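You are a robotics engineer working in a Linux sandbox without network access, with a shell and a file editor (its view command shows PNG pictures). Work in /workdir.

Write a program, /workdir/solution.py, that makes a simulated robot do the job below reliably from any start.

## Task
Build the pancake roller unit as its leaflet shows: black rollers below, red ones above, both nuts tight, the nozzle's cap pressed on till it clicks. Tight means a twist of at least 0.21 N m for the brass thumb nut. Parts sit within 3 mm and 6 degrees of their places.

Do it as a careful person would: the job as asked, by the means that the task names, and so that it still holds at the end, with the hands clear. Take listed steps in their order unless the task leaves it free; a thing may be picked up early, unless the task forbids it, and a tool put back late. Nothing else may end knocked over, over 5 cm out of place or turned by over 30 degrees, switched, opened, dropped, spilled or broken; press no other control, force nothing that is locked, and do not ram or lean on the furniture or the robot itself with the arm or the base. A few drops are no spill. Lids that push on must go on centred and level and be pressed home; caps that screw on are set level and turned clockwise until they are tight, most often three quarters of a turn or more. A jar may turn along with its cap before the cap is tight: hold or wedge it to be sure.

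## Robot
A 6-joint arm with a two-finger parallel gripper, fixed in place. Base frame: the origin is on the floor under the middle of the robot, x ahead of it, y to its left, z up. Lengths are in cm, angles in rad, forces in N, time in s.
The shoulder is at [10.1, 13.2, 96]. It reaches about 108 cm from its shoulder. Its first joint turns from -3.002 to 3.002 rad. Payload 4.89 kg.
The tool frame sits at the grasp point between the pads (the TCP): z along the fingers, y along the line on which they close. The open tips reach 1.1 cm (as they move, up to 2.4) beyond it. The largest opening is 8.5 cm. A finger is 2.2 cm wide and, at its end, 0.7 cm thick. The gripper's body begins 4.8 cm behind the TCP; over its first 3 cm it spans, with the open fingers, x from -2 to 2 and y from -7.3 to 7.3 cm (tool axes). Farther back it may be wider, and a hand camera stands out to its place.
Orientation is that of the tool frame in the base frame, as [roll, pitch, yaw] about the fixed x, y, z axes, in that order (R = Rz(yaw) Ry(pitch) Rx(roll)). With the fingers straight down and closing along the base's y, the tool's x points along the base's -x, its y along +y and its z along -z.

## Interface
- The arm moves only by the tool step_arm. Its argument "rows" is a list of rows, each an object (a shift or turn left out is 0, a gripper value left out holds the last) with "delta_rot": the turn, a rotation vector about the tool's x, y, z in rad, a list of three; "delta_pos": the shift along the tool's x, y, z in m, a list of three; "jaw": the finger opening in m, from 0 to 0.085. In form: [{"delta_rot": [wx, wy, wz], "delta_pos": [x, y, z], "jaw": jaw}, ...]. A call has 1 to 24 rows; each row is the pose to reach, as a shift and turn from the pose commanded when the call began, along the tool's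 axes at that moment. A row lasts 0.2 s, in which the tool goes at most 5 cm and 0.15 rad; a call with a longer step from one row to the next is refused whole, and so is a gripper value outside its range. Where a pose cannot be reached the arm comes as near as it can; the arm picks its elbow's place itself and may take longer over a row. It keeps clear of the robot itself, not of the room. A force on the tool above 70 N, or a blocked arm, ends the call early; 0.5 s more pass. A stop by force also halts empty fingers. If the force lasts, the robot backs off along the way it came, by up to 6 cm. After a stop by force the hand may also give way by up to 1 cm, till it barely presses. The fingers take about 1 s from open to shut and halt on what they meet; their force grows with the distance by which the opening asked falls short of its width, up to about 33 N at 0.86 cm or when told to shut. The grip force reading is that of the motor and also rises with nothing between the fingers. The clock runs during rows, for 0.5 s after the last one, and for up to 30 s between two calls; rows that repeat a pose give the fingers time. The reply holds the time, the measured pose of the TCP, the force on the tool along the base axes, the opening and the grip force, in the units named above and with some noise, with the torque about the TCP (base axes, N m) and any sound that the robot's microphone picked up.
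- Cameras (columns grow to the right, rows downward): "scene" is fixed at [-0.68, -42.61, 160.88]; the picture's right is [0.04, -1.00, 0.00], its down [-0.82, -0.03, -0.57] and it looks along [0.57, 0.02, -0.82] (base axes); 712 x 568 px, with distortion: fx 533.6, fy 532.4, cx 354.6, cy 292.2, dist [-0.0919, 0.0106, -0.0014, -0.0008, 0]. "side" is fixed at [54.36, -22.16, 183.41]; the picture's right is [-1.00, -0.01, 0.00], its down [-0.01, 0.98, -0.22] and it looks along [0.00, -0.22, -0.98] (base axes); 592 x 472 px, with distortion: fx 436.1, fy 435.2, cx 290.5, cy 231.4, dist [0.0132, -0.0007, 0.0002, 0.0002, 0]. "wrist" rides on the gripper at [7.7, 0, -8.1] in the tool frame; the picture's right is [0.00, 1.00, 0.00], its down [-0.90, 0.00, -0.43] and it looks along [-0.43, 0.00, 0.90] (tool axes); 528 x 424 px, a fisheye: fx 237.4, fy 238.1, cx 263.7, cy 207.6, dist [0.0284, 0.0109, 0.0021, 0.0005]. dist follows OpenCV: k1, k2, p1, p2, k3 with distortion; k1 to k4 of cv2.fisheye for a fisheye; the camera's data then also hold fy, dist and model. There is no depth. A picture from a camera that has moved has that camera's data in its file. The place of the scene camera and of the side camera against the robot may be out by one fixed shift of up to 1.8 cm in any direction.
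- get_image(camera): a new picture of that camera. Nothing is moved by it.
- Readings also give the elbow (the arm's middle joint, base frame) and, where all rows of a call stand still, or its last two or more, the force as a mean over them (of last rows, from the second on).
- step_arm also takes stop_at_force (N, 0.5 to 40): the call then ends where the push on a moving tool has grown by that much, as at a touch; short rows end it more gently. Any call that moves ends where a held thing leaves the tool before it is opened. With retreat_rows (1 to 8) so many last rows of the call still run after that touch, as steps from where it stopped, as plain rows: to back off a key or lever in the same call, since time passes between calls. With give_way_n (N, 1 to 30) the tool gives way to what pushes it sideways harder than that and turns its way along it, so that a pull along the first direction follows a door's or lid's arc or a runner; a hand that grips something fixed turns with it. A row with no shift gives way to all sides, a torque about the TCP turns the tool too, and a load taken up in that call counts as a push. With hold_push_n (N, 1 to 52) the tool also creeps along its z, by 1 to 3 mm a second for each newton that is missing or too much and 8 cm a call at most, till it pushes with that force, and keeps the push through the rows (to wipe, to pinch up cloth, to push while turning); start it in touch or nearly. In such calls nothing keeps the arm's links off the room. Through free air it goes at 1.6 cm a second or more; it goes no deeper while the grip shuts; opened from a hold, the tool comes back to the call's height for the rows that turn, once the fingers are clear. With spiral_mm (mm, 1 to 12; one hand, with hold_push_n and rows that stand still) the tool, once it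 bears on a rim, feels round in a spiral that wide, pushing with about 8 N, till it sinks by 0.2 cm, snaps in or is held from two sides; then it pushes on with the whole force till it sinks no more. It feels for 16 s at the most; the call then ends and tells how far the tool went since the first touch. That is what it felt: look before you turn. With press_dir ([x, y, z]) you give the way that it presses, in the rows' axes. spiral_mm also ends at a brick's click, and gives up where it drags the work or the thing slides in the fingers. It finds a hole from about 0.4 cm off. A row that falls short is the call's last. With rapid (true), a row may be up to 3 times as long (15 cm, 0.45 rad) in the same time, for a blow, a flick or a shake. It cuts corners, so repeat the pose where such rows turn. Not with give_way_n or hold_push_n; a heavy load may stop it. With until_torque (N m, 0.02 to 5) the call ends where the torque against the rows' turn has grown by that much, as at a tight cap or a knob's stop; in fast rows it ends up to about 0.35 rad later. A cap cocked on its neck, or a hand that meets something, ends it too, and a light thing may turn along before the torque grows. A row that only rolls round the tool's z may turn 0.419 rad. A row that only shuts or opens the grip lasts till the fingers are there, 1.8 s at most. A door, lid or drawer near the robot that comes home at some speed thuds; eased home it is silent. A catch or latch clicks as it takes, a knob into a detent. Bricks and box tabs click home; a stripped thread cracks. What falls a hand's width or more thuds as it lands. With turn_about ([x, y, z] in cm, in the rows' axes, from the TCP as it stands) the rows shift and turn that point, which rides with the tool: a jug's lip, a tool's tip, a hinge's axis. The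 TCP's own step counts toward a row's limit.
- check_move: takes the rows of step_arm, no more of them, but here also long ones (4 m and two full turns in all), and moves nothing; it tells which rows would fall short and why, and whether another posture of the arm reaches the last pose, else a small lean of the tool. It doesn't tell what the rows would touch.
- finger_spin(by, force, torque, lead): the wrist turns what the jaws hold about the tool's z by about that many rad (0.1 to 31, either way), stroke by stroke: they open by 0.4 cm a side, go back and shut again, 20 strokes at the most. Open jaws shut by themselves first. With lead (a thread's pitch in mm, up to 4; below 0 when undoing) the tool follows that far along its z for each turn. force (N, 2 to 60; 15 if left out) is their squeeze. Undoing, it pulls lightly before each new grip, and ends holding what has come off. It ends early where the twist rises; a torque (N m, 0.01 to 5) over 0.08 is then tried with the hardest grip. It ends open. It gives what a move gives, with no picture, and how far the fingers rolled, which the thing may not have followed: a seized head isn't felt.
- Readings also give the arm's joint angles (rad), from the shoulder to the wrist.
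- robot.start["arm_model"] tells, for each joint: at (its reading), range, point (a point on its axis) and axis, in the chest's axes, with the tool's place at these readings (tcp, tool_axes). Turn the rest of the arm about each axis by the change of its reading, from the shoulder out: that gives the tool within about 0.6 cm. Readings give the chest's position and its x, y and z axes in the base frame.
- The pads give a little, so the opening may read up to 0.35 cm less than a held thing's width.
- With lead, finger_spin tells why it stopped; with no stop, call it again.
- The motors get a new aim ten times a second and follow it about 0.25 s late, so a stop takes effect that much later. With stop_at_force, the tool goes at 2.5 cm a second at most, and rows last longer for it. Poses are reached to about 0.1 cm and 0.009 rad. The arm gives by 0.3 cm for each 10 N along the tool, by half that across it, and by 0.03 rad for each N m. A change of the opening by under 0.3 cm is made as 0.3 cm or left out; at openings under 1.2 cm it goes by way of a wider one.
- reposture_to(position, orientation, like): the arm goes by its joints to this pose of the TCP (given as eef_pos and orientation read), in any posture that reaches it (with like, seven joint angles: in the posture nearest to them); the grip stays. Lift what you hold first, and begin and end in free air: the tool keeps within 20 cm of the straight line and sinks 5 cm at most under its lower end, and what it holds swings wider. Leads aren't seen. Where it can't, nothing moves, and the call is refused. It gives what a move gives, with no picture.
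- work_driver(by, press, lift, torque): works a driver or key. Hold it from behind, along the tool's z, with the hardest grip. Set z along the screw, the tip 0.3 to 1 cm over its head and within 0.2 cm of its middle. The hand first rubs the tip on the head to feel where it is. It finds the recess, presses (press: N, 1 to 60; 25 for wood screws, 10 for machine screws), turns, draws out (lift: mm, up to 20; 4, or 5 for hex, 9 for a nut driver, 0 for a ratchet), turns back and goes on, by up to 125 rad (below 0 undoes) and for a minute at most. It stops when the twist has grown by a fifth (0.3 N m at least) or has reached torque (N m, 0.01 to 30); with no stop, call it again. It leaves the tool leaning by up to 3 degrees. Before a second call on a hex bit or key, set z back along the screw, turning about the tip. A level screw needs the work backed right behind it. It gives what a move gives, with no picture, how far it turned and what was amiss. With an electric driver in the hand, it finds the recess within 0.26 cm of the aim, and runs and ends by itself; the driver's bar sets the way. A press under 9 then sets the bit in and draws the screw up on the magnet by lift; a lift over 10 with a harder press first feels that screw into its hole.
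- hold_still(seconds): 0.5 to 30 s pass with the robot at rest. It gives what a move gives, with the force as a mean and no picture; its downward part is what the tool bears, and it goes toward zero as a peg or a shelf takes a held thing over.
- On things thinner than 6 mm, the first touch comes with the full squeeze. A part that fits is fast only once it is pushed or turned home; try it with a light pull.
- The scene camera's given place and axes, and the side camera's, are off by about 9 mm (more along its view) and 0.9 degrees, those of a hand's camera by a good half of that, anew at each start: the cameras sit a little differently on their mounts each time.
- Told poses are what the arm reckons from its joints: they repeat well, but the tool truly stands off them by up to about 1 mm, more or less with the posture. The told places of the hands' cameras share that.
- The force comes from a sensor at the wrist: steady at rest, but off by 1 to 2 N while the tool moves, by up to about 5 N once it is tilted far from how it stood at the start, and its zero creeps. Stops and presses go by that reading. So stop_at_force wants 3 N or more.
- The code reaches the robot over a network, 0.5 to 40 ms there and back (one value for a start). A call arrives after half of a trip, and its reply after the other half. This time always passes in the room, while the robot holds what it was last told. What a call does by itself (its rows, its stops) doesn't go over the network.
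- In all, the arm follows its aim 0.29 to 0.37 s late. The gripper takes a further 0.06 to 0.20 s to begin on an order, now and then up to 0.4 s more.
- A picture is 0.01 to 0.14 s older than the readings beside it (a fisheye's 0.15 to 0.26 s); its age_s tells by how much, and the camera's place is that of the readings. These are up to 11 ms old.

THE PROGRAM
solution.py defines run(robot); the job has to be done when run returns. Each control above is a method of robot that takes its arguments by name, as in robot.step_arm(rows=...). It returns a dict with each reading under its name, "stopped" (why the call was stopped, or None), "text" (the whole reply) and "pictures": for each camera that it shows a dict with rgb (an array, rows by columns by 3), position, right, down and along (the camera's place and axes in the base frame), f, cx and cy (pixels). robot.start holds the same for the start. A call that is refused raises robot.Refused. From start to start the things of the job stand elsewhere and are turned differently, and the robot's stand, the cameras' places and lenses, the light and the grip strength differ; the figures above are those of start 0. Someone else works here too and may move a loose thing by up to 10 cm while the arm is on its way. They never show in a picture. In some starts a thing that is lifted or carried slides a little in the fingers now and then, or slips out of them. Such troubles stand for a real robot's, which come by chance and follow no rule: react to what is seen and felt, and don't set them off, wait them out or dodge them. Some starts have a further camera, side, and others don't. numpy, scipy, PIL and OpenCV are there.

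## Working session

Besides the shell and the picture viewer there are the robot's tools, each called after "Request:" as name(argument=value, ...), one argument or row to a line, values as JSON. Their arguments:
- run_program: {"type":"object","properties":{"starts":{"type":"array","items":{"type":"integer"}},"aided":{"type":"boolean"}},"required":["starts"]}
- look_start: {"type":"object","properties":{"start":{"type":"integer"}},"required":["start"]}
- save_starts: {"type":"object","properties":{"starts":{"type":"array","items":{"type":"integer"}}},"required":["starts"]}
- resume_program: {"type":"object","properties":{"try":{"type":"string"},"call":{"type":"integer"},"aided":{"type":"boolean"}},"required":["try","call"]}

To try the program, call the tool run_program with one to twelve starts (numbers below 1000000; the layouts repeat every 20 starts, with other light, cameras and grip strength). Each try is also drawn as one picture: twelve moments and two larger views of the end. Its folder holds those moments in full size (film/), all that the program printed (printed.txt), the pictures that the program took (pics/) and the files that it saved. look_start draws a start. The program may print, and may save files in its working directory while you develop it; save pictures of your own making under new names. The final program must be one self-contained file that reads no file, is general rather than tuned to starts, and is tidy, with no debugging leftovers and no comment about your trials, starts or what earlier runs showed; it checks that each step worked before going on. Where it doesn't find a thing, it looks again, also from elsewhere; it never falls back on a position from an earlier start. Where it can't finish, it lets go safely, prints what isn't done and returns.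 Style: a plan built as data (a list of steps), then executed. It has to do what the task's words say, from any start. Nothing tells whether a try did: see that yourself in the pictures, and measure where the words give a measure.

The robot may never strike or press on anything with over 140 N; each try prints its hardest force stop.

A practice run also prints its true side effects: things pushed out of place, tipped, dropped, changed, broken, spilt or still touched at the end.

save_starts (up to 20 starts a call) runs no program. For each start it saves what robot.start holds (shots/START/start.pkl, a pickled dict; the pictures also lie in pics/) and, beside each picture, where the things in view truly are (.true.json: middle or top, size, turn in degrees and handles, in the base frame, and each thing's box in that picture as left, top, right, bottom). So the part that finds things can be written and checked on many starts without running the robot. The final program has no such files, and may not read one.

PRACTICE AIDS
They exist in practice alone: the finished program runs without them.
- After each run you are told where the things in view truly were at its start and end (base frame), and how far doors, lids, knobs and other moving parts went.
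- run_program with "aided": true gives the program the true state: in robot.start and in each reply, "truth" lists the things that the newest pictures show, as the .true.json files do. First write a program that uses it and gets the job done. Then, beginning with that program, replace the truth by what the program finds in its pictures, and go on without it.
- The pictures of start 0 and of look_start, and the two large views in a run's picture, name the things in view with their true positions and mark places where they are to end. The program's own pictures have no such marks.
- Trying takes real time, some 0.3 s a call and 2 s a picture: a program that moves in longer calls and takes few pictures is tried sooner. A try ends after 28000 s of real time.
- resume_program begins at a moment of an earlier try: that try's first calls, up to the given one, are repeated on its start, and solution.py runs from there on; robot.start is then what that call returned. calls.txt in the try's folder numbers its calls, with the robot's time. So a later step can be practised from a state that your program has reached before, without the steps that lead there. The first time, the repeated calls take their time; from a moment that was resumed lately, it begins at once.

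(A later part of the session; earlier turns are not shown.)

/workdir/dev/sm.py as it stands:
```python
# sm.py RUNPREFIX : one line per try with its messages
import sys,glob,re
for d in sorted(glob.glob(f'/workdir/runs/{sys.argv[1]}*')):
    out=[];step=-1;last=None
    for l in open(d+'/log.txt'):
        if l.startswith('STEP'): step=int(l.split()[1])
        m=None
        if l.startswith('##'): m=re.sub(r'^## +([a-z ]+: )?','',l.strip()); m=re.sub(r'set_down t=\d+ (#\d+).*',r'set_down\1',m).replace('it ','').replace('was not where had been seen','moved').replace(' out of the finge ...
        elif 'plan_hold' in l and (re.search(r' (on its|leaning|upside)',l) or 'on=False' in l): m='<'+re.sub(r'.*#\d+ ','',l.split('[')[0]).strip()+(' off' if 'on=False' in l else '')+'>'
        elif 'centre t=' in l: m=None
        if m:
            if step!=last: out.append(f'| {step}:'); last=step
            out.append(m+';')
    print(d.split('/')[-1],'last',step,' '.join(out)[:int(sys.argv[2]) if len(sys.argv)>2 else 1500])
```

Request:
run_program(
  starts=[60,61,62,63,64,65,66,67,68,69,70,71],
)

```text
start 60: the program ran to its end; ended at 1046 s after 351 calls; force stops 0; side effects: none; picture: runs/032_start60/film.png
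truly, at the start (base frame, cm): roller frame middle [64.7, -44.9, 80.6], turned -135.0 degrees; crumb pan middle [77.5, -13.5, 74.9], turned -112.0 degrees; black roller middle [93.3, -23.3, 76.5], turned -135.0 degrees; black roller middle [84.6, -32.1, 76.5], turned -135.0 degrees; red roller middle [80.2, -36.5, 76.5], turned -135.0 degrees; red roller middle [89.0, -27.7, 76.5], turned -135.0 degrees; blue spacer middle [58.9, -32.2, 75.6], turned -80.0 degrees; blue spacer middle [59.7, -62.3, 75.6], turned -27.0 degrees; blue spacer middle [28.0, -62.9, 75.6], turned 134.0 degrees; blue spacer middle [50.3, -53.0, 75.6], turned 96.0 degrees; yellow wiper middle [35.8, -56.4, 75.3], turned 100.0 degrees; keeper bar middle [76.1, -55.9, 74.5], turned -130.0 degrees; keeper bar middle [61.8, -78.9, 74.5], turned -41.0 degrees; white bridge middle [40.2, -71.6, 74.5], turned 66.0 degrees; batter nozzle middle [44.8, -63.2, 76.4], turned 53.0 degrees; brass thumb nut middle [61.5, -24.4, 74.8], turned 32.0 degrees
truly, at the end (base frame, cm): roller frame middle [64.7, -44.9, 80.6], turned -135.0 degrees; crumb pan middle [64.7, -44.9, 75.9], turned -135.0 degrees; black roller middle [61.3, -48.3, 79.0], turned -135.0 degrees; black roller middle [68.1, -41.6, 79.0], turned -135.0 degrees; red roller middle [68.1, -41.4, 83.2], turned -135.0 degrees; red roller middle [61.3, -48.3, 83.2], turned -134.0 degrees; blue spacer middle [63.8, -37.2, 81.1], turned 45.0 degrees; blue spacer middle [65.7, -52.7, 81.1], turned 45.0 degrees; blue spacer middle [72.4, -45.9, 81.1], turned -135.0 degrees; blue spacer middle [56.9, -43.9, 81.1], turned 45.0 degrees; yellow wiper middle [59.5, -50.2, 82.3], turned 45.0 degrees; keeper bar middle [60.4, -40.5, 84.3], turned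 -135.0 degrees; keeper bar middle [69.1, -49.4, 84.3], turned -135.0 degrees; white bridge middle [64.6, -44.9, 85.3], turned 45.0 degrees; batter nozzle middle [64.6, -45.0, 86.0], turned 83.0 degrees; brass thumb nut middle [60.3, -40.5, 86.6], turned -64.0 degrees

start 61: the program ran to its end; ended at 1005 s after 334 calls; force stops 0; side effects: none; picture: runs/032_start61/film.png
truly, at the start (base frame, cm): roller frame middle [53.8, -41.0, 80.6], turned -134.0 degrees; crumb pan middle [65.9, -10.6, 74.9], turned -132.0 degrees; black roller middle [87.4, -22.6, 76.5], turned -136.0 degrees; black roller middle [78.5, -31.1, 76.5], turned -136.0 degrees; red roller middle [74.0, -35.4, 76.5], turned -136.0 degrees; red roller middle [82.9, -26.9, 76.5], turned -136.0 degrees; blue spacer middle [29.0, -47.1, 75.6], turned -1.0 degrees; blue spacer middle [58.5, -57.3, 75.6], turned 62.0 degrees; blue spacer middle [53.4, -59.4, 75.6], turned 21.0 degrees; blue spacer middle [32.7, -44.1, 75.6], turned 79.0 degrees; yellow wiper middle [30.1, -52.7, 75.3], turned -45.0 degrees; keeper bar middle [37.6, -65.0, 74.5], turned -127.0 degrees; keeper bar middle [43.9, -71.4, 74.5], turned 56.0 degrees; white bridge middle [36.2, -58.0, 74.5], turned -47.0 degrees; batter nozzle middle [17.9, -56.6, 76.4], turned 93.0 degrees; brass thumb nut middle [49.1, -27.6, 74.8], turned 33.0 degrees
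truly, at the end (base frame, cm): roller frame middle [53.8, -41.0, 80.6], turned -134.0 degrees; crumb pan middle [53.8, -41.0, 75.9], turned -134.0 degrees; black roller middle [50.5, -44.4, 79.0], turned -134.0 degrees; black roller middle [57.2, -37.5, 79.0], turned -134.0 degrees; red roller middle [57.1, -37.5, 83.2], turned -134.0 degrees; red roller middle [50.5, -44.4, 83.2], turned -135.0 degrees; blue spacer middle [61.6, -41.8, 81.1], turned -134.0 degrees; blue spacer middle [54.9, -48.7, 81.1], turned 45.0 degrees; blue spacer middle [46.1, -40.1, 81.1], turned -134.0 degrees; blue spacer middle [52.7, -33.2, 81.1], turned 46.0 degrees; yellow wiper middle [48.7, -46.4, 82.3], turned 46.0 degrees; keeper bar middle [49.4, -36.6, 84.3], turned -134.0 degrees; keeper bar middle [58.3, -45.4, 84.3], turned 46.0 degrees; white bridge middle [53.9, -41.1, 85.3], turned 46.0 degrees; batter nozzle middle [53.9, -41.0, 86.0], turned 126.0 degrees; brass thumb nut middle [58.3, -45.3, 86.6], turned 14.0 degrees

start 62: the program ran to its end; ended at 1020 s after 338 calls; force stops 0; side effects: none; picture: runs/032_start62/film.png
truly, at the start (base frame, cm): roller frame middle [68.2, -41.4, 80.6], turned -135.0 degrees; crumb pan middle [77.3, -14.0, 74.9], turned -138.0 degrees; black roller middle [95.5, -18.8, 76.5], turned -116.0 degrees; black roller middle [90.0, -29.9, 76.5], turned -116.0 degrees; red roller middle [87.3, -35.5, 76.5], turned -116.0 degrees; red roller middle [92.8, -24.3, 76.5], turned -116.0 degrees; blue spacer middle [51.2, -43.3, 75.6], turned 6.0 degrees; blue spacer middle [44.4, -46.0, 75.6], turned 151.0 degrees; blue spacer middle [38.3, -48.2, 75.6], turned -116.0 degrees; blue spacer middle [45.8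, -61.4, 75.6], turned 72.0 degrees; yellow wiper middle [51.5, -54.1, 75.3], turned -75.0 degrees; keeper bar middle [54.0, -64.1, 74.5], turned -135.0 degrees; keeper bar middle [60.9, -71.6, 74.5], turned 68.0 degrees; white bridge middle [38.0, -62.8, 74.5], turned 30.0 degrees; batter nozzle middle [77.0, -57.4, 76.4], turned -112.0 degrees; brass thumb nut middle [81.1, -48.6, 74.8], turned 76.0 degrees
truly, at the end (base frame, cm): roller frame middle [68.2, -41.4, 80.6], turned -135.0 degrees; crumb pan middle [68.2, -41.4, 75.9], turned -135.0 degrees; black roller middle [64.8, -44.7, 79.0], turned -135.0 degrees; black roller middle [71.6, -38.0, 79.0], turned -135.0 degrees; red roller middle [71.7, -37.9, 83.2], turned -135.0 degrees; red roller middle [64.8, -44.8, 83.2], turned -135.0 degrees; blue spacer middle [60.4, -40.4, 81.1], turned -135.0 degrees; blue spacer middle [76.0, -42.3, 81.1], turned -135.0 degrees; blue spacer middle [67.2, -33.5, 81.1], turned 45.0 degrees; blue spacer middle [69.2, -49.1, 81.1], turned 45.0 degrees; yellow wiper middle [63.0, -46.7, 82.3], turned -135.0 degrees; keeper bar middle [63.9, -37.0, 84.3], turned 45.0 degrees; keeper bar middle [72.7, -45.7, 84.3], turned -135.0 degrees; white bridge middle [68.2, -41.4, 85.3], turned 45.0 degrees; batter nozzle middle [68.1, -41.4, 86.0], turned -157.0 degrees; brass thumb nut middle [72.6, -45.7, 86.6], turned -170.0 degrees

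start 63: the program ran to its end; ended at 1153 s after 401 calls; force stops 0; side effects: none; picture: runs/032_start63/film.png
truly, at the start (base frame, cm): roller frame middle [66.7, -44.0, 80.6], turned -43.0 degrees; crumb pan middle [67.0, -17.4, 74.9], turned -148.0 degrees; black roller middle [91.9, -21.7, 76.5], turned -136.0 degrees; black roller middle [82.9, -30.3, 76.5], turned -136.0 degrees; red roller middle [78.5, -34.6, 76.5], turned -136.0 degrees; red roller middle [87.4, -26.0, 76.5], turned -136.0 degrees; blue spacer middle [32.0, -59.3, 75.6], turned -49.0 degrees; blue spacer middle [36.0, -70.2, 75.6], turned -133.0 degrees; blue spacer middle [48.4, -53.5, 75.6], turned 154.0 degrees; blue spacer middle [43.4, -54.9, 75.6], turned 105.0 degrees; yellow wiper middle [48.4, -40.8, 75.3], turned -45.0 degrees; keeper bar middle [39.4, -60.5, 74.5], turned 133.0 degrees; keeper bar middle [56.0, -62.9, 74.5], turned 44.0 degrees; white bridge middle [62.8, -80.8, 74.5], turned -62.0 degrees; batter nozzle middle [22.5, -52.1, 76.4], turned 73.0 degrees; brass thumb nut middle [51.4, -26.3, 74.8], turned 35.0 degrees
truly, at the end (base frame, cm): roller frame middle [66.7, -44.0, 80.6], turned -43.0 degrees; crumb pan middle [66.7, -44.1, 75.9], turned 137.0 degrees; black roller middle [70.2, -47.3, 79.0], turned 137.0 degrees; black roller middle [63.2, -40.8, 79.0], turned 137.0 degrees; red roller middle [63.1, -40.8, 83.2], turned 137.0 degrees; red roller middle [70.1, -47.3, 83.2], turned 137.0 degrees; blue spacer middle [58.9, -45.3, 81.1], turned -43.0 degrees; blue spacer middle [74.4, -42.7, 81.1], turned -43.0 degrees; blue spacer middle [66.0, -51.8, 81.1], turned 137.0 degrees; blue spacer middle [67.4, -36.2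, 81.1], turned 137.0 degrees; yellow wiper middle [72.2, -49.1, 82.3], turned 137.0 degrees; keeper bar middle [62.5, -48.6, 84.3], turned 137.0 degrees; keeper bar middle [71.0, -39.5, 84.3], turned 137.0 degrees; white bridge middle [66.6, -44.2, 85.3], turned -43.0 degrees; batter nozzle middle [66.8, -44.2, 86.0], turned 122.0 degrees; brass thumb nut middle [62.4, -48.6, 86.6], turned 23.0 degrees

start 64: the program ran to its end; ended at 1252 s after 385 calls; force stops 0; side effects: none; picture: runs/032_start64/film.png
truly, at the start (base frame, cm): roller frame middle [68.8, -39.9, 80.6], turned -136.0 degrees; crumb pan middle [78.0, -14.7, 74.9], turned 39.0 degrees; black roller middle [96.6, -18.8, 76.5], turned -133.0 degrees; black roller middle [88.2, -27.9, 76.5], turned -133.0 degrees; red roller middle [84.0, -32.5, 76.5], turned -133.0 degrees; red roller middle [92.4, -23.4, 76.5], turned -133.0 degrees; blue spacer middle [39.8, -54.3, 75.6], turned -165.0 degrees; blue spacer middle [44.0, -63.9, 75.6], turned 53.0 degrees; blue spacer middle [50.2, -61.1, 75.6], turned -8.0 degrees; blue spacer middle [45.0, -71.1, 75.6], turned 78.0 degrees; yellow wiper middle [40.4, -40.9, 75.3], turned -44.0 degrees; keeper bar middle [55.0, -62.3, 74.5], turned -132.0 degrees; keeper bar middle [58.5, -78.6, 74.5], turned 132.0 degrees; white bridge middle [51.0, -52.2, 74.5], turned -38.0 degrees; batter nozzle middle [44.9, -46.5, 76.4], turned 98.0 degrees; brass thumb nut middle [61.0, -23.8, 74.8], turned -61.0 degrees
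truly, at the end (base frame, cm): roller frame middle [68.8, -39.9, 80.6], turned -136.0 degrees; crumb pan middle [68.8, -39.9, 75.9], turned 44.0 degrees; black roller middle [65.4, -43.3, 79.0], turned -137.0 degrees; black roller middle [72.2, -36.6, 79.0], turned -136.0 degrees; red roller middle [72.3, -36.6, 83.2], turned -136.0 degrees; red roller middle [65.4, -43.2, 83.2], turned -136.0 degrees; blue spacer middle [68.0, -32.2, 81.1], turned -136.0 degrees; blue spacer middle [76.6, -41.1, 81.1], turned -136.0 degrees; blue spacer middle [61.0, -38.8, 81.1], turned 44.0 degrees; blue spacer middle [69.6, -47.7, 81.1], turned -136.0 degrees; yellow wiper middle [63.4, -45.1, 82.3], turned 44.0 degrees; keeper bar middle [64.5, -35.5, 84.3], turned 44.0 degrees; keeper bar middle [73.1, -44.5, 84.3], turned -136.0 degrees; white bridge middle [68.8, -39.9, 85.3], turned 44.0 degrees; batter nozzle middle [68.9, -39.9, 86.0], turned 135.0 degrees; brass thumb nut middle [64.5, -35.5, 86.6], turned -81.0 degrees

start 65: the program ran to its end; ended at 1035 s after 352 calls; force stops 0; side effects: none; picture: runs/032_start65/film.png
truly, at the start (base frame, cm): roller frame middle [68.1, -40.9, 80.6], turned -135.0 degrees; crumb pan middle [77.1, -11.9, 74.9], turned -137.0 degrees; black roller middle [95.7, -17.7, 76.5], turned -127.0 degrees; black roller middle [88.2, -27.6, 76.5], turned -127.0 degrees; red roller middle [84.5, -32.6, 76.5], turned -127.0 degrees; red roller middle [92.0, -22.7, 76.5], turned -127.0 degrees; blue spacer middle [62.7, -25.7, 75.6], turned -125.0 degrees; blue spacer middle [44.2, -46.4, 75.6], turned -155.0 degrees; blue spacer middle [69.6, -54.2, 75.6], turned -52.0 degrees; blue spacer middle [50.9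, -48.5, 75.6], turned 154.0 degrees; yellow wiper middle [72.1, -57.6, 75.3], turned -50.0 degrees; keeper bar middle [55.6, -70.1, 74.5], turned -129.0 degrees; keeper bar middle [53.1, -63.5, 74.5], turned -147.0 degrees; white bridge middle [40.0, -55.3, 74.5], turned 20.0 degrees; batter nozzle middle [45.8, -40.1, 76.4], turned -128.0 degrees; brass thumb nut middle [58.3, -29.2, 74.8], turned 76.0 degrees
truly, at the end (base frame, cm): roller frame middle [68.1, -41.0, 80.6], turned -135.0 degrees; crumb pan middle [68.1, -41.0, 75.9], turned -135.0 degrees; black roller middle [64.8, -44.4, 79.0], turned -135.0 degrees; black roller middle [71.5, -37.6, 79.0], turned -134.0 degrees; red roller middle [71.5, -37.6, 83.2], turned -135.0 degrees; red roller middle [64.8, -44.5, 83.2], turned -135.0 degrees; blue spacer middle [75.9, -41.9, 81.1], turned 45.0 degrees; blue spacer middle [67.0, -33.2, 81.1], turned -135.0 degrees; blue spacer middle [69.2, -48.7, 81.1], turned -135.0 degrees; blue spacer middle [60.4, -40.1, 81.1], turned 45.0 degrees; yellow wiper middle [62.9, -46.3, 82.3], turned 45.0 degrees; keeper bar middle [72.6, -45.3, 84.3], turned 45.0 degrees; keeper bar middle [63.8, -36.6, 84.3], turned 45.0 degrees; white bridge middle [68.1, -41.0, 85.3], turned 46.0 degrees; batter nozzle middle [68.2, -41.0, 86.0], turned -99.0 degrees; brass thumb nut middle [63.7, -36.6, 86.6], turned 57.0 degrees

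start 66: the program ran to its end; ended at 1328 s after 445 calls; force stops 0; side effects: none; picture: runs/032_start66/film.png
truly, at the start (base frame, cm): roller frame middle [67.8, -40.6, 80.6], turned -134.0 degrees; crumb pan middle [79.3, -11.7, 74.9], turned -128.0 degrees; black roller middle [98.0, -21.8, 76.5], turned -131.0 degrees; black roller middle [89.9, -31.2, 76.5], turned -131.0 degrees; red roller middle [85.8, -35.8, 76.5], turned -131.0 degrees; red roller middle [94.0, -26.5, 76.5], turned -131.0 degrees; blue spacer middle [53.8, -46.6, 75.6], turned -109.0 degrees; blue spacer middle [45.4, -42.6, 75.6], turned -81.0 degrees; blue spacer middle [37.1, -50.6, 75.6], turned -13.0 degrees; blue spacer middle [45.9, -74.2, 75.6], turned -132.0 degrees; yellow wiper middle [34.5, -60.8, 75.3], turned 37.0 degrees; keeper bar middle [53.6, -61.8, 74.5], turned -128.0 degrees; keeper bar middle [69.2, -78.7, 74.5], turned -54.0 degrees; white bridge middle [47.0, -56.9, 74.5], turned -27.0 degrees; batter nozzle middle [79.9, -48.2, 76.4], turned -89.0 degrees; brass thumb nut middle [58.4, -29.5, 74.8], turned 167.0 degrees
truly, at the end (base frame, cm): roller frame middle [67.8, -40.7, 80.6], turned -134.0 degrees; crumb pan middle [67.7, -40.6, 75.9], turned -134.0 degrees; black roller middle [64.4, -44.0, 79.0], turned -134.0 degrees; black roller middle [71.1, -37.2, 79.0], turned -134.0 degrees; red roller middle [71.2, -37.2, 83.2], turned -134.0 degrees; red roller middle [64.5, -44.1, 83.2], turned -134.0 degrees; blue spacer middle [60.1, -39.8, 81.1], turned 46.0 degrees; blue spacer middle [66.7, -33.0, 81.1], turned 46.0 degrees; blue spacer middle [75.6, -41.6, 81.1], turned 46.0 degrees; blue spacer middle [68.9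, -48.4, 81.1], turned -134.0 degrees; yellow wiper middle [62.7, -46.0, 82.3], turned 46.0 degrees; keeper bar middle [63.4, -36.3, 84.3], turned 46.0 degrees; keeper bar middle [72.3, -45.0, 84.3], turned 46.0 degrees; white bridge middle [67.9, -40.7, 85.3], turned 46.0 degrees; batter nozzle middle [67.9, -40.8, 86.0], turned -74.0 degrees; brass thumb nut middle [72.2, -45.0, 86.6], turned 147.0 degrees

start 67: the program ran to its end; ended at 1166 s after 340 calls; force stops 0; side effects: none; picture: runs/032_start67/film.png
truly, at the start (base frame, cm): roller frame middle [60.1, -39.9, 80.6], turned -140.0 degrees; crumb pan middle [69.2, -8.0, 74.9], turned -120.0 degrees; black roller middle [88.7, -15.8, 76.5], turned -128.0 degrees; black roller middle [81.0, -25.5, 76.5], turned -128.0 degrees; red roller middle [77.1, -30.4, 76.5], turned -128.0 degrees; red roller middle [84.8, -20.7, 76.5], turned -128.0 degrees; blue spacer middle [42.9, -59.4, 75.6], turned 56.0 degrees; blue spacer middle [59.4, -22.7, 75.6], turned 79.0 degrees; blue spacer middle [38.9, -39.7, 75.6], turned -90.0 degrees; blue spacer middle [26.2, -44.6, 75.6], turned 57.0 degrees; yellow wiper middle [23.2, -53.0, 75.3], turned -147.0 degrees; keeper bar middle [49.4, -73.7, 74.5], turned 32.0 degrees; keeper bar middle [47.7, -64.7, 74.5], turned -135.0 degrees; white bridge middle [38.9, -54.4, 74.5], turned -45.0 degrees; batter nozzle middle [49.1, -53.0, 76.4], turned 126.0 degrees; brass thumb nut middle [46.6, -26.9, 74.8], turned 132.0 degrees
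truly, at the end (base frame, cm): roller frame middle [60.1, -39.9, 80.6], turned -140.0 degrees; crumb pan middle [60.2, -40.0, 75.9], turned -140.0 degrees; black roller middle [56.4, -43.1, 79.0], turned -140.0 degrees; black roller middle [63.8, -36.9, 79.0], turned -140.0 degrees; red roller middle [63.9, -36.8, 83.2], turned -140.0 degrees; red roller middle [56.5, -43.0, 83.2], turned -140.0 degrees; blue spacer middle [60.5, -47.8, 81.1], turned -140.0 degrees; blue spacer middle [52.5, -38.3, 81.1], turned -140.0 degrees; blue spacer middle [67.8, -41.6, 81.1], turned 40.0 degrees; blue spacer middle [59.9, -32.1, 81.1], turned -140.0 degrees; yellow wiper middle [54.4, -44.7, 82.3], turned -140.0 degrees; keeper bar middle [64.1, -44.7, 84.3], turned -140.0 degrees; keeper bar middle [56.2, -35.2, 84.3], turned 40.0 degrees; white bridge middle [60.1, -40.0, 85.3], turned 40.0 degrees; batter nozzle middle [60.1, -40.0, 86.0], turned 121.0 degrees; brass thumb nut middle [56.2, -35.2, 86.6], turned 123.0 degrees

start 68: the program ran to its end; ended at 1027 s after 335 calls; force stops 0; side effects: none; picture: runs/032_start68/film.png
truly, at the start (base frame, cm): roller frame middle [70.8, -46.7, 80.6], turned 31.0 degrees; crumb pan middle [82.2, -10.6, 74.9], turned -139.0 degrees; black roller middle [97.5, -21.7, 76.5], turned -145.0 degrees; black roller middle [87.3, -28.8, 76.5], turned -145.0 degrees; red roller middle [82.2, -32.3, 76.5], turned -145.0 degrees; red roller middle [92.4, -25.3, 76.5], turned -145.0 degrees; blue spacer middle [67.3, -28.0, 75.6], turned -29.0 degrees; blue spacer middle [53.6, -30.0, 75.6], turned -17.0 degrees; blue spacer middle [41.1, -65.8, 75.6], turned 167.0 degrees; blue spacer middle [32.3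, -50.1, 75.6], turned -18.0 degrees; yellow wiper middle [41.8, -55.9, 75.3], turned -23.0 degrees; keeper bar middle [51.8, -66.8, 74.5], turned -133.0 degrees; keeper bar middle [57.3, -70.7, 74.5], turned -123.0 degrees; white bridge middle [51.1, -59.7, 74.5], turned -42.0 degrees; batter nozzle middle [46.7, -45.6, 76.4], turned -19.0 degrees; brass thumb nut middle [63.1, -33.8, 74.8], turned -169.0 degrees
truly, at the end (base frame, cm): roller frame middle [70.8, -46.7, 80.6], turned 31.0 degrees; crumb pan middle [70.8, -46.6, 75.9], turned -149.0 degrees; black roller middle [74.9, -44.1, 79.0], turned -149.0 degrees; black roller middle [66.8, -49.1, 79.0], turned -148.0 degrees; red roller middle [66.7, -49.2, 83.2], turned -149.0 degrees; red roller middle [74.9, -44.2, 83.2], turned -148.0 degrees; blue spacer middle [78.1, -49.5, 81.1], turned 31.0 degrees; blue spacer middle [69.9, -54.5, 81.1], turned 31.0 degrees; blue spacer middle [71.7, -38.9, 81.1], turned -149.0 degrees; blue spacer middle [63.5, -43.9, 81.1], turned 31.0 degrees; yellow wiper middle [77.2, -42.8, 82.3], turned 32.0 degrees; keeper bar middle [74.0, -52.0, 84.3], turned 31.0 degrees; keeper bar middle [67.6, -41.4, 84.3], turned 32.0 degrees; white bridge middle [70.9, -46.7, 85.3], turned 31.0 degrees; batter nozzle middle [70.8, -46.7, 86.0], turned -3.0 degrees; brass thumb nut middle [67.6, -41.4, 86.6], turned -172.0 degrees

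start 69: the program ran to its end; ended at 1246 s after 369 calls; force stops 0; side effects: none; picture: runs/032_start69/film.png
truly, at the start (base frame, cm): roller frame middle [70.6, -43.8, 80.6], turned 49.0 degrees; crumb pan middle [79.7, -13.4, 74.9], turned -138.0 degrees; black roller middle [100.5, -22.0, 76.5], turned -146.0 degrees; black roller middle [90.1, -28.8, 76.5], turned -146.0 degrees; red roller middle [84.9, -32.2, 76.5], turned -146.0 degrees; red roller middle [95.3, -25.4, 76.5], turned -146.0 degrees; blue spacer middle [56.0, -41.7, 75.6], turned 34.0 degrees; blue spacer middle [38.3, -61.5, 75.6], turned -63.0 degrees; blue spacer middle [32.1, -57.2, 75.6], turned 28.0 degrees; blue spacer middle [43.7, -40.9, 75.6], turned -58.0 degrees; yellow wiper middle [43.8, -53.2, 75.3], turned -20.0 degrees; keeper bar middle [52.9, -64.0, 74.5], turned -135.0 degrees; keeper bar middle [60.0, -70.7, 74.5], turned -137.0 degrees; white bridge middle [52.7, -56.1, 74.5], turned -46.0 degrees; batter nozzle middle [34.0, -48.3, 76.4], turned 133.0 degrees; brass thumb nut middle [66.3, -26.7, 74.8], turned 107.0 degrees
truly, at the end (base frame, cm): roller frame middle [70.6, -43.8, 80.6], turned 49.0 degrees; crumb pan middle [70.5, -43.8, 75.9], turned -130.0 degrees; black roller middle [73.7, -40.1, 79.0], turned -131.0 degrees; black roller middle [67.4, -47.4, 79.0], turned -131.0 degrees; red roller middle [67.4, -47.5, 83.2], turned -131.0 degrees; red roller middle [73.7, -40.2, 83.2], turned -131.0 degrees; blue spacer middle [62.8, -43.4, 81.1], turned -130.0 degrees; blue spacer middle [78.4, -44.2, 81.1], turned -131.0 degrees; blue spacer middle [69.0, -36.1, 81.1], turned -131.0 degrees; blue spacer middle [72.1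, -51.5, 81.1], turned -131.0 degrees; yellow wiper middle [75.5, -38.2, 82.3], turned 49.0 degrees; keeper bar middle [75.2, -47.8, 84.3], turned -131.0 degrees; keeper bar middle [65.9, -39.8, 84.3], turned -131.0 degrees; white bridge middle [70.6, -43.9, 85.3], turned -131.0 degrees; batter nozzle middle [70.5, -43.9, 86.0], turned 167.0 degrees; brass thumb nut middle [65.9, -39.7, 86.6], turned 64.0 degrees

start 70: the program ran to its end; ended at 1042 s after 356 calls; force stops 0; side effects: none; picture: runs/032_start70/film.png
truly, at the start (base frame, cm): roller frame middle [67.7, -55.2, 80.6], turned 142.0 degrees; crumb pan middle [77.6, -24.8, 74.9], turned 35.0 degrees; black roller middle [93.3, -34.8, 76.5], turned -139.0 degrees; black roller middle [83.9, -42.9, 76.5], turned -139.0 degrees; red roller middle [79.3, -47.0, 76.5], turned -139.0 degrees; red roller middle [88.6, -38.8, 76.5], turned -139.0 degrees; blue spacer middle [59.9, -32.9, 75.6], turned -61.0 degrees; blue spacer middle [52.2, -63.4, 75.6], turned 166.0 degrees; blue spacer middle [45.4, -65.6, 75.6], turned 47.0 degrees; blue spacer middle [48.4, -59.1, 75.6], turned 47.0 degrees; yellow wiper middle [33.0, -66.0, 75.3], turned 135.0 degrees; keeper bar middle [50.5, -75.8, 74.5], turned -130.0 degrees; keeper bar middle [58.6, -75.4, 74.5], turned -133.0 degrees; white bridge middle [39.1, -73.9, 74.5], turned -48.0 degrees; batter nozzle middle [34.8, -56.1, 76.4], turned -122.0 degrees; brass thumb nut middle [69.6, -39.4, 74.8], turned 89.0 degrees
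truly, at the end (base frame, cm): roller frame middle [67.7, -55.2, 80.6], turned 142.0 degrees; crumb pan middle [67.6, -55.2, 75.9], turned -38.0 degrees; black roller middle [63.9, -52.2, 79.0], turned 142.0 degrees; black roller middle [71.5, -58.2, 79.0], turned 142.0 degrees; red roller middle [71.5, -58.2, 83.2], turned 141.0 degrees; red roller middle [64.0, -52.3, 83.2], turned 142.0 degrees; blue spacer middle [75.4, -53.2, 81.1], turned -38.0 degrees; blue spacer middle [60.1, -57.1, 81.1], turned 142.0 degrees; blue spacer middle [67.7, -47.4, 81.1], turned 142.0 degrees; blue spacer middle [67.7, -63.0, 81.1], turned -38.0 degrees; yellow wiper middle [61.8, -50.7, 82.3], turned 142.0 degrees; keeper bar middle [71.4, -50.3, 84.3], turned -38.0 degrees; keeper bar middle [63.9, -60.1, 84.3], turned -38.0 degrees; white bridge middle [67.7, -55.3, 85.3], turned -38.0 degrees; batter nozzle middle [67.8, -55.2, 86.0], turned -100.0 degrees; brass thumb nut middle [63.9, -60.1, 86.6], turned 149.0 degrees

start 71: the program ran to its end; ended at 1097 s after 342 calls; force stops 0; side effects: none; picture: runs/032_start71/film.png
truly, at the start (base frame, cm): roller frame middle [63.0, -42.8, 80.6], turned -141.0 degrees; crumb pan middle [72.0, -13.6, 74.9], turned -139.0 degrees; black roller middle [91.2, -17.5, 76.5], turned -135.0 degrees; black roller middle [82.4, -26.2, 76.5], turned -135.0 degrees; red roller middle [78.0, -30.6, 76.5], turned -135.0 degrees; red roller middle [86.8, -21.9, 76.5], turned -135.0 degrees; blue spacer middle [38.4, -42.9, 75.6], turned -53.0 degrees; blue spacer middle [57.6, -58.7, 75.6], turned -26.0 degrees; blue spacer middle [51.7, -52.1, 75.6], turned -41.0 degrees; blue spacer middle [24.6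, -59.5, 75.6], turned -70.0 degrees; yellow wiper middle [32.9, -53.7, 75.3], turned -46.0 degrees; keeper bar middle [44.5, -66.3, 74.5], turned 35.0 degrees; keeper bar middle [49.8, -70.2, 74.5], turned -138.0 degrees; white bridge middle [40.1, -58.2, 74.5], turned -56.0 degrees; batter nozzle middle [64.0, -59.5, 76.4], turned 19.0 degrees; brass thumb nut middle [61.0, -23.5, 74.8], turned 30.0 degrees
truly, at the end (base frame, cm): roller frame middle [63.0, -42.8, 80.6], turned -141.0 degrees; crumb pan middle [63.0, -42.7, 75.9], turned -141.0 degrees; black roller middle [59.3, -45.8, 79.0], turned -141.0 degrees; black roller middle [66.8, -39.8, 79.0], turned -141.0 degrees; red roller middle [66.8, -39.7, 83.2], turned -141.0 degrees; red roller middle [59.4, -45.8, 83.2], turned -141.0 degrees; blue spacer middle [62.9, -34.9, 81.1], turned 39.0 degrees; blue spacer middle [63.2, -50.6, 81.1], turned 39.0 degrees; blue spacer middle [55.4, -40.9, 81.1], turned 39.0 degrees; blue spacer middle [70.7, -44.6, 81.1], turned 39.0 degrees; yellow wiper middle [57.2, -47.5, 82.3], turned 39.0 degrees; keeper bar middle [59.1, -37.9, 84.3], turned -141.0 degrees; keeper bar middle [67.0, -47.5, 84.3], turned 39.0 degrees; white bridge middle [63.1, -42.7, 85.3], turned 38.0 degrees; batter nozzle middle [63.2, -42.7, 86.0], turned 12.0 degrees; brass thumb nut middle [66.9, -47.6, 86.6], turned -8.0 degrees
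```

```bash
cd /workdir; python3 dev/sm.py 032 600
```

```text
032_start60 last 16 | 0: moved;
032_start61 last 16 
032_start62 last 16 
032_start63 last 16 | 6: the fingers did not close on as planned; <spacer on its face>; set_down#165; | 12: <bridge off>; the fingers did not close on as planned; <bridge off>; the fingers did not close on as planned;
032_start64 last 16 | 14: slipped; | 15: moved; <nozzle leaning>; set_down#334;
032_start65 last 16 | 1: sits badly;
032_start66 last 16 | 15: was not found; was not found;
032_start67 last 16 
032_start68 last 16 
032_start69 last 16 | 4: moved; <spacer on its edge>; set_down#131;
032_start70 last 16 
032_start71 last 16 
```

```bash
cd /workdir; ls; ls runs 2>/dev/null | tail -20; wc -l src/*.py; cat mk.py
```

```text
dev
mk.py
pics
runs
shots
solution.py
src
start0
t1.py
029_start55
029_start56
029_start57
029_start58
029_start59
030_start54
031_start34
031_start39
032_start60
032_start61
032_start62
032_start63
032_start64
032_start65
032_start66
032_start67
032_start68
032_start69
032_start70
032_start71
   68 src/a_geom.py
  144 src/b_shape.py
  202 src/c_parts.py
  136 src/d_view.py
  155 src/e_fit.py
  146 src/f_arm.py
  234 src/g_grip.py
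  474 src/h_job.py
   49 src/i_plan.py
 1608 total
import sys,glob,pickle
src=''.join(open(f).read() for f in sorted(glob.glob('/workdir/src/[a-z]_*.py')))
a=sys.argv[1:]
if a!=['final']:
    st=open(glob.glob(f'/workdir/runs/{a[0]}*/state{a[1]}.pkl')[0],'rb').read() if a else None
    if st: print('resume call',pickle.loads(st)['n'])
    import os
    src+=f'\nHOOK={os.environ.get("HOOK","")!r}\nSTATE={st!r}\nLAST={int(a[2]) if len(a)>2 else 99}\n'+open('/workdir/dev/trace.py').read()
open('/workdir/solution.py','w').write(src)
```

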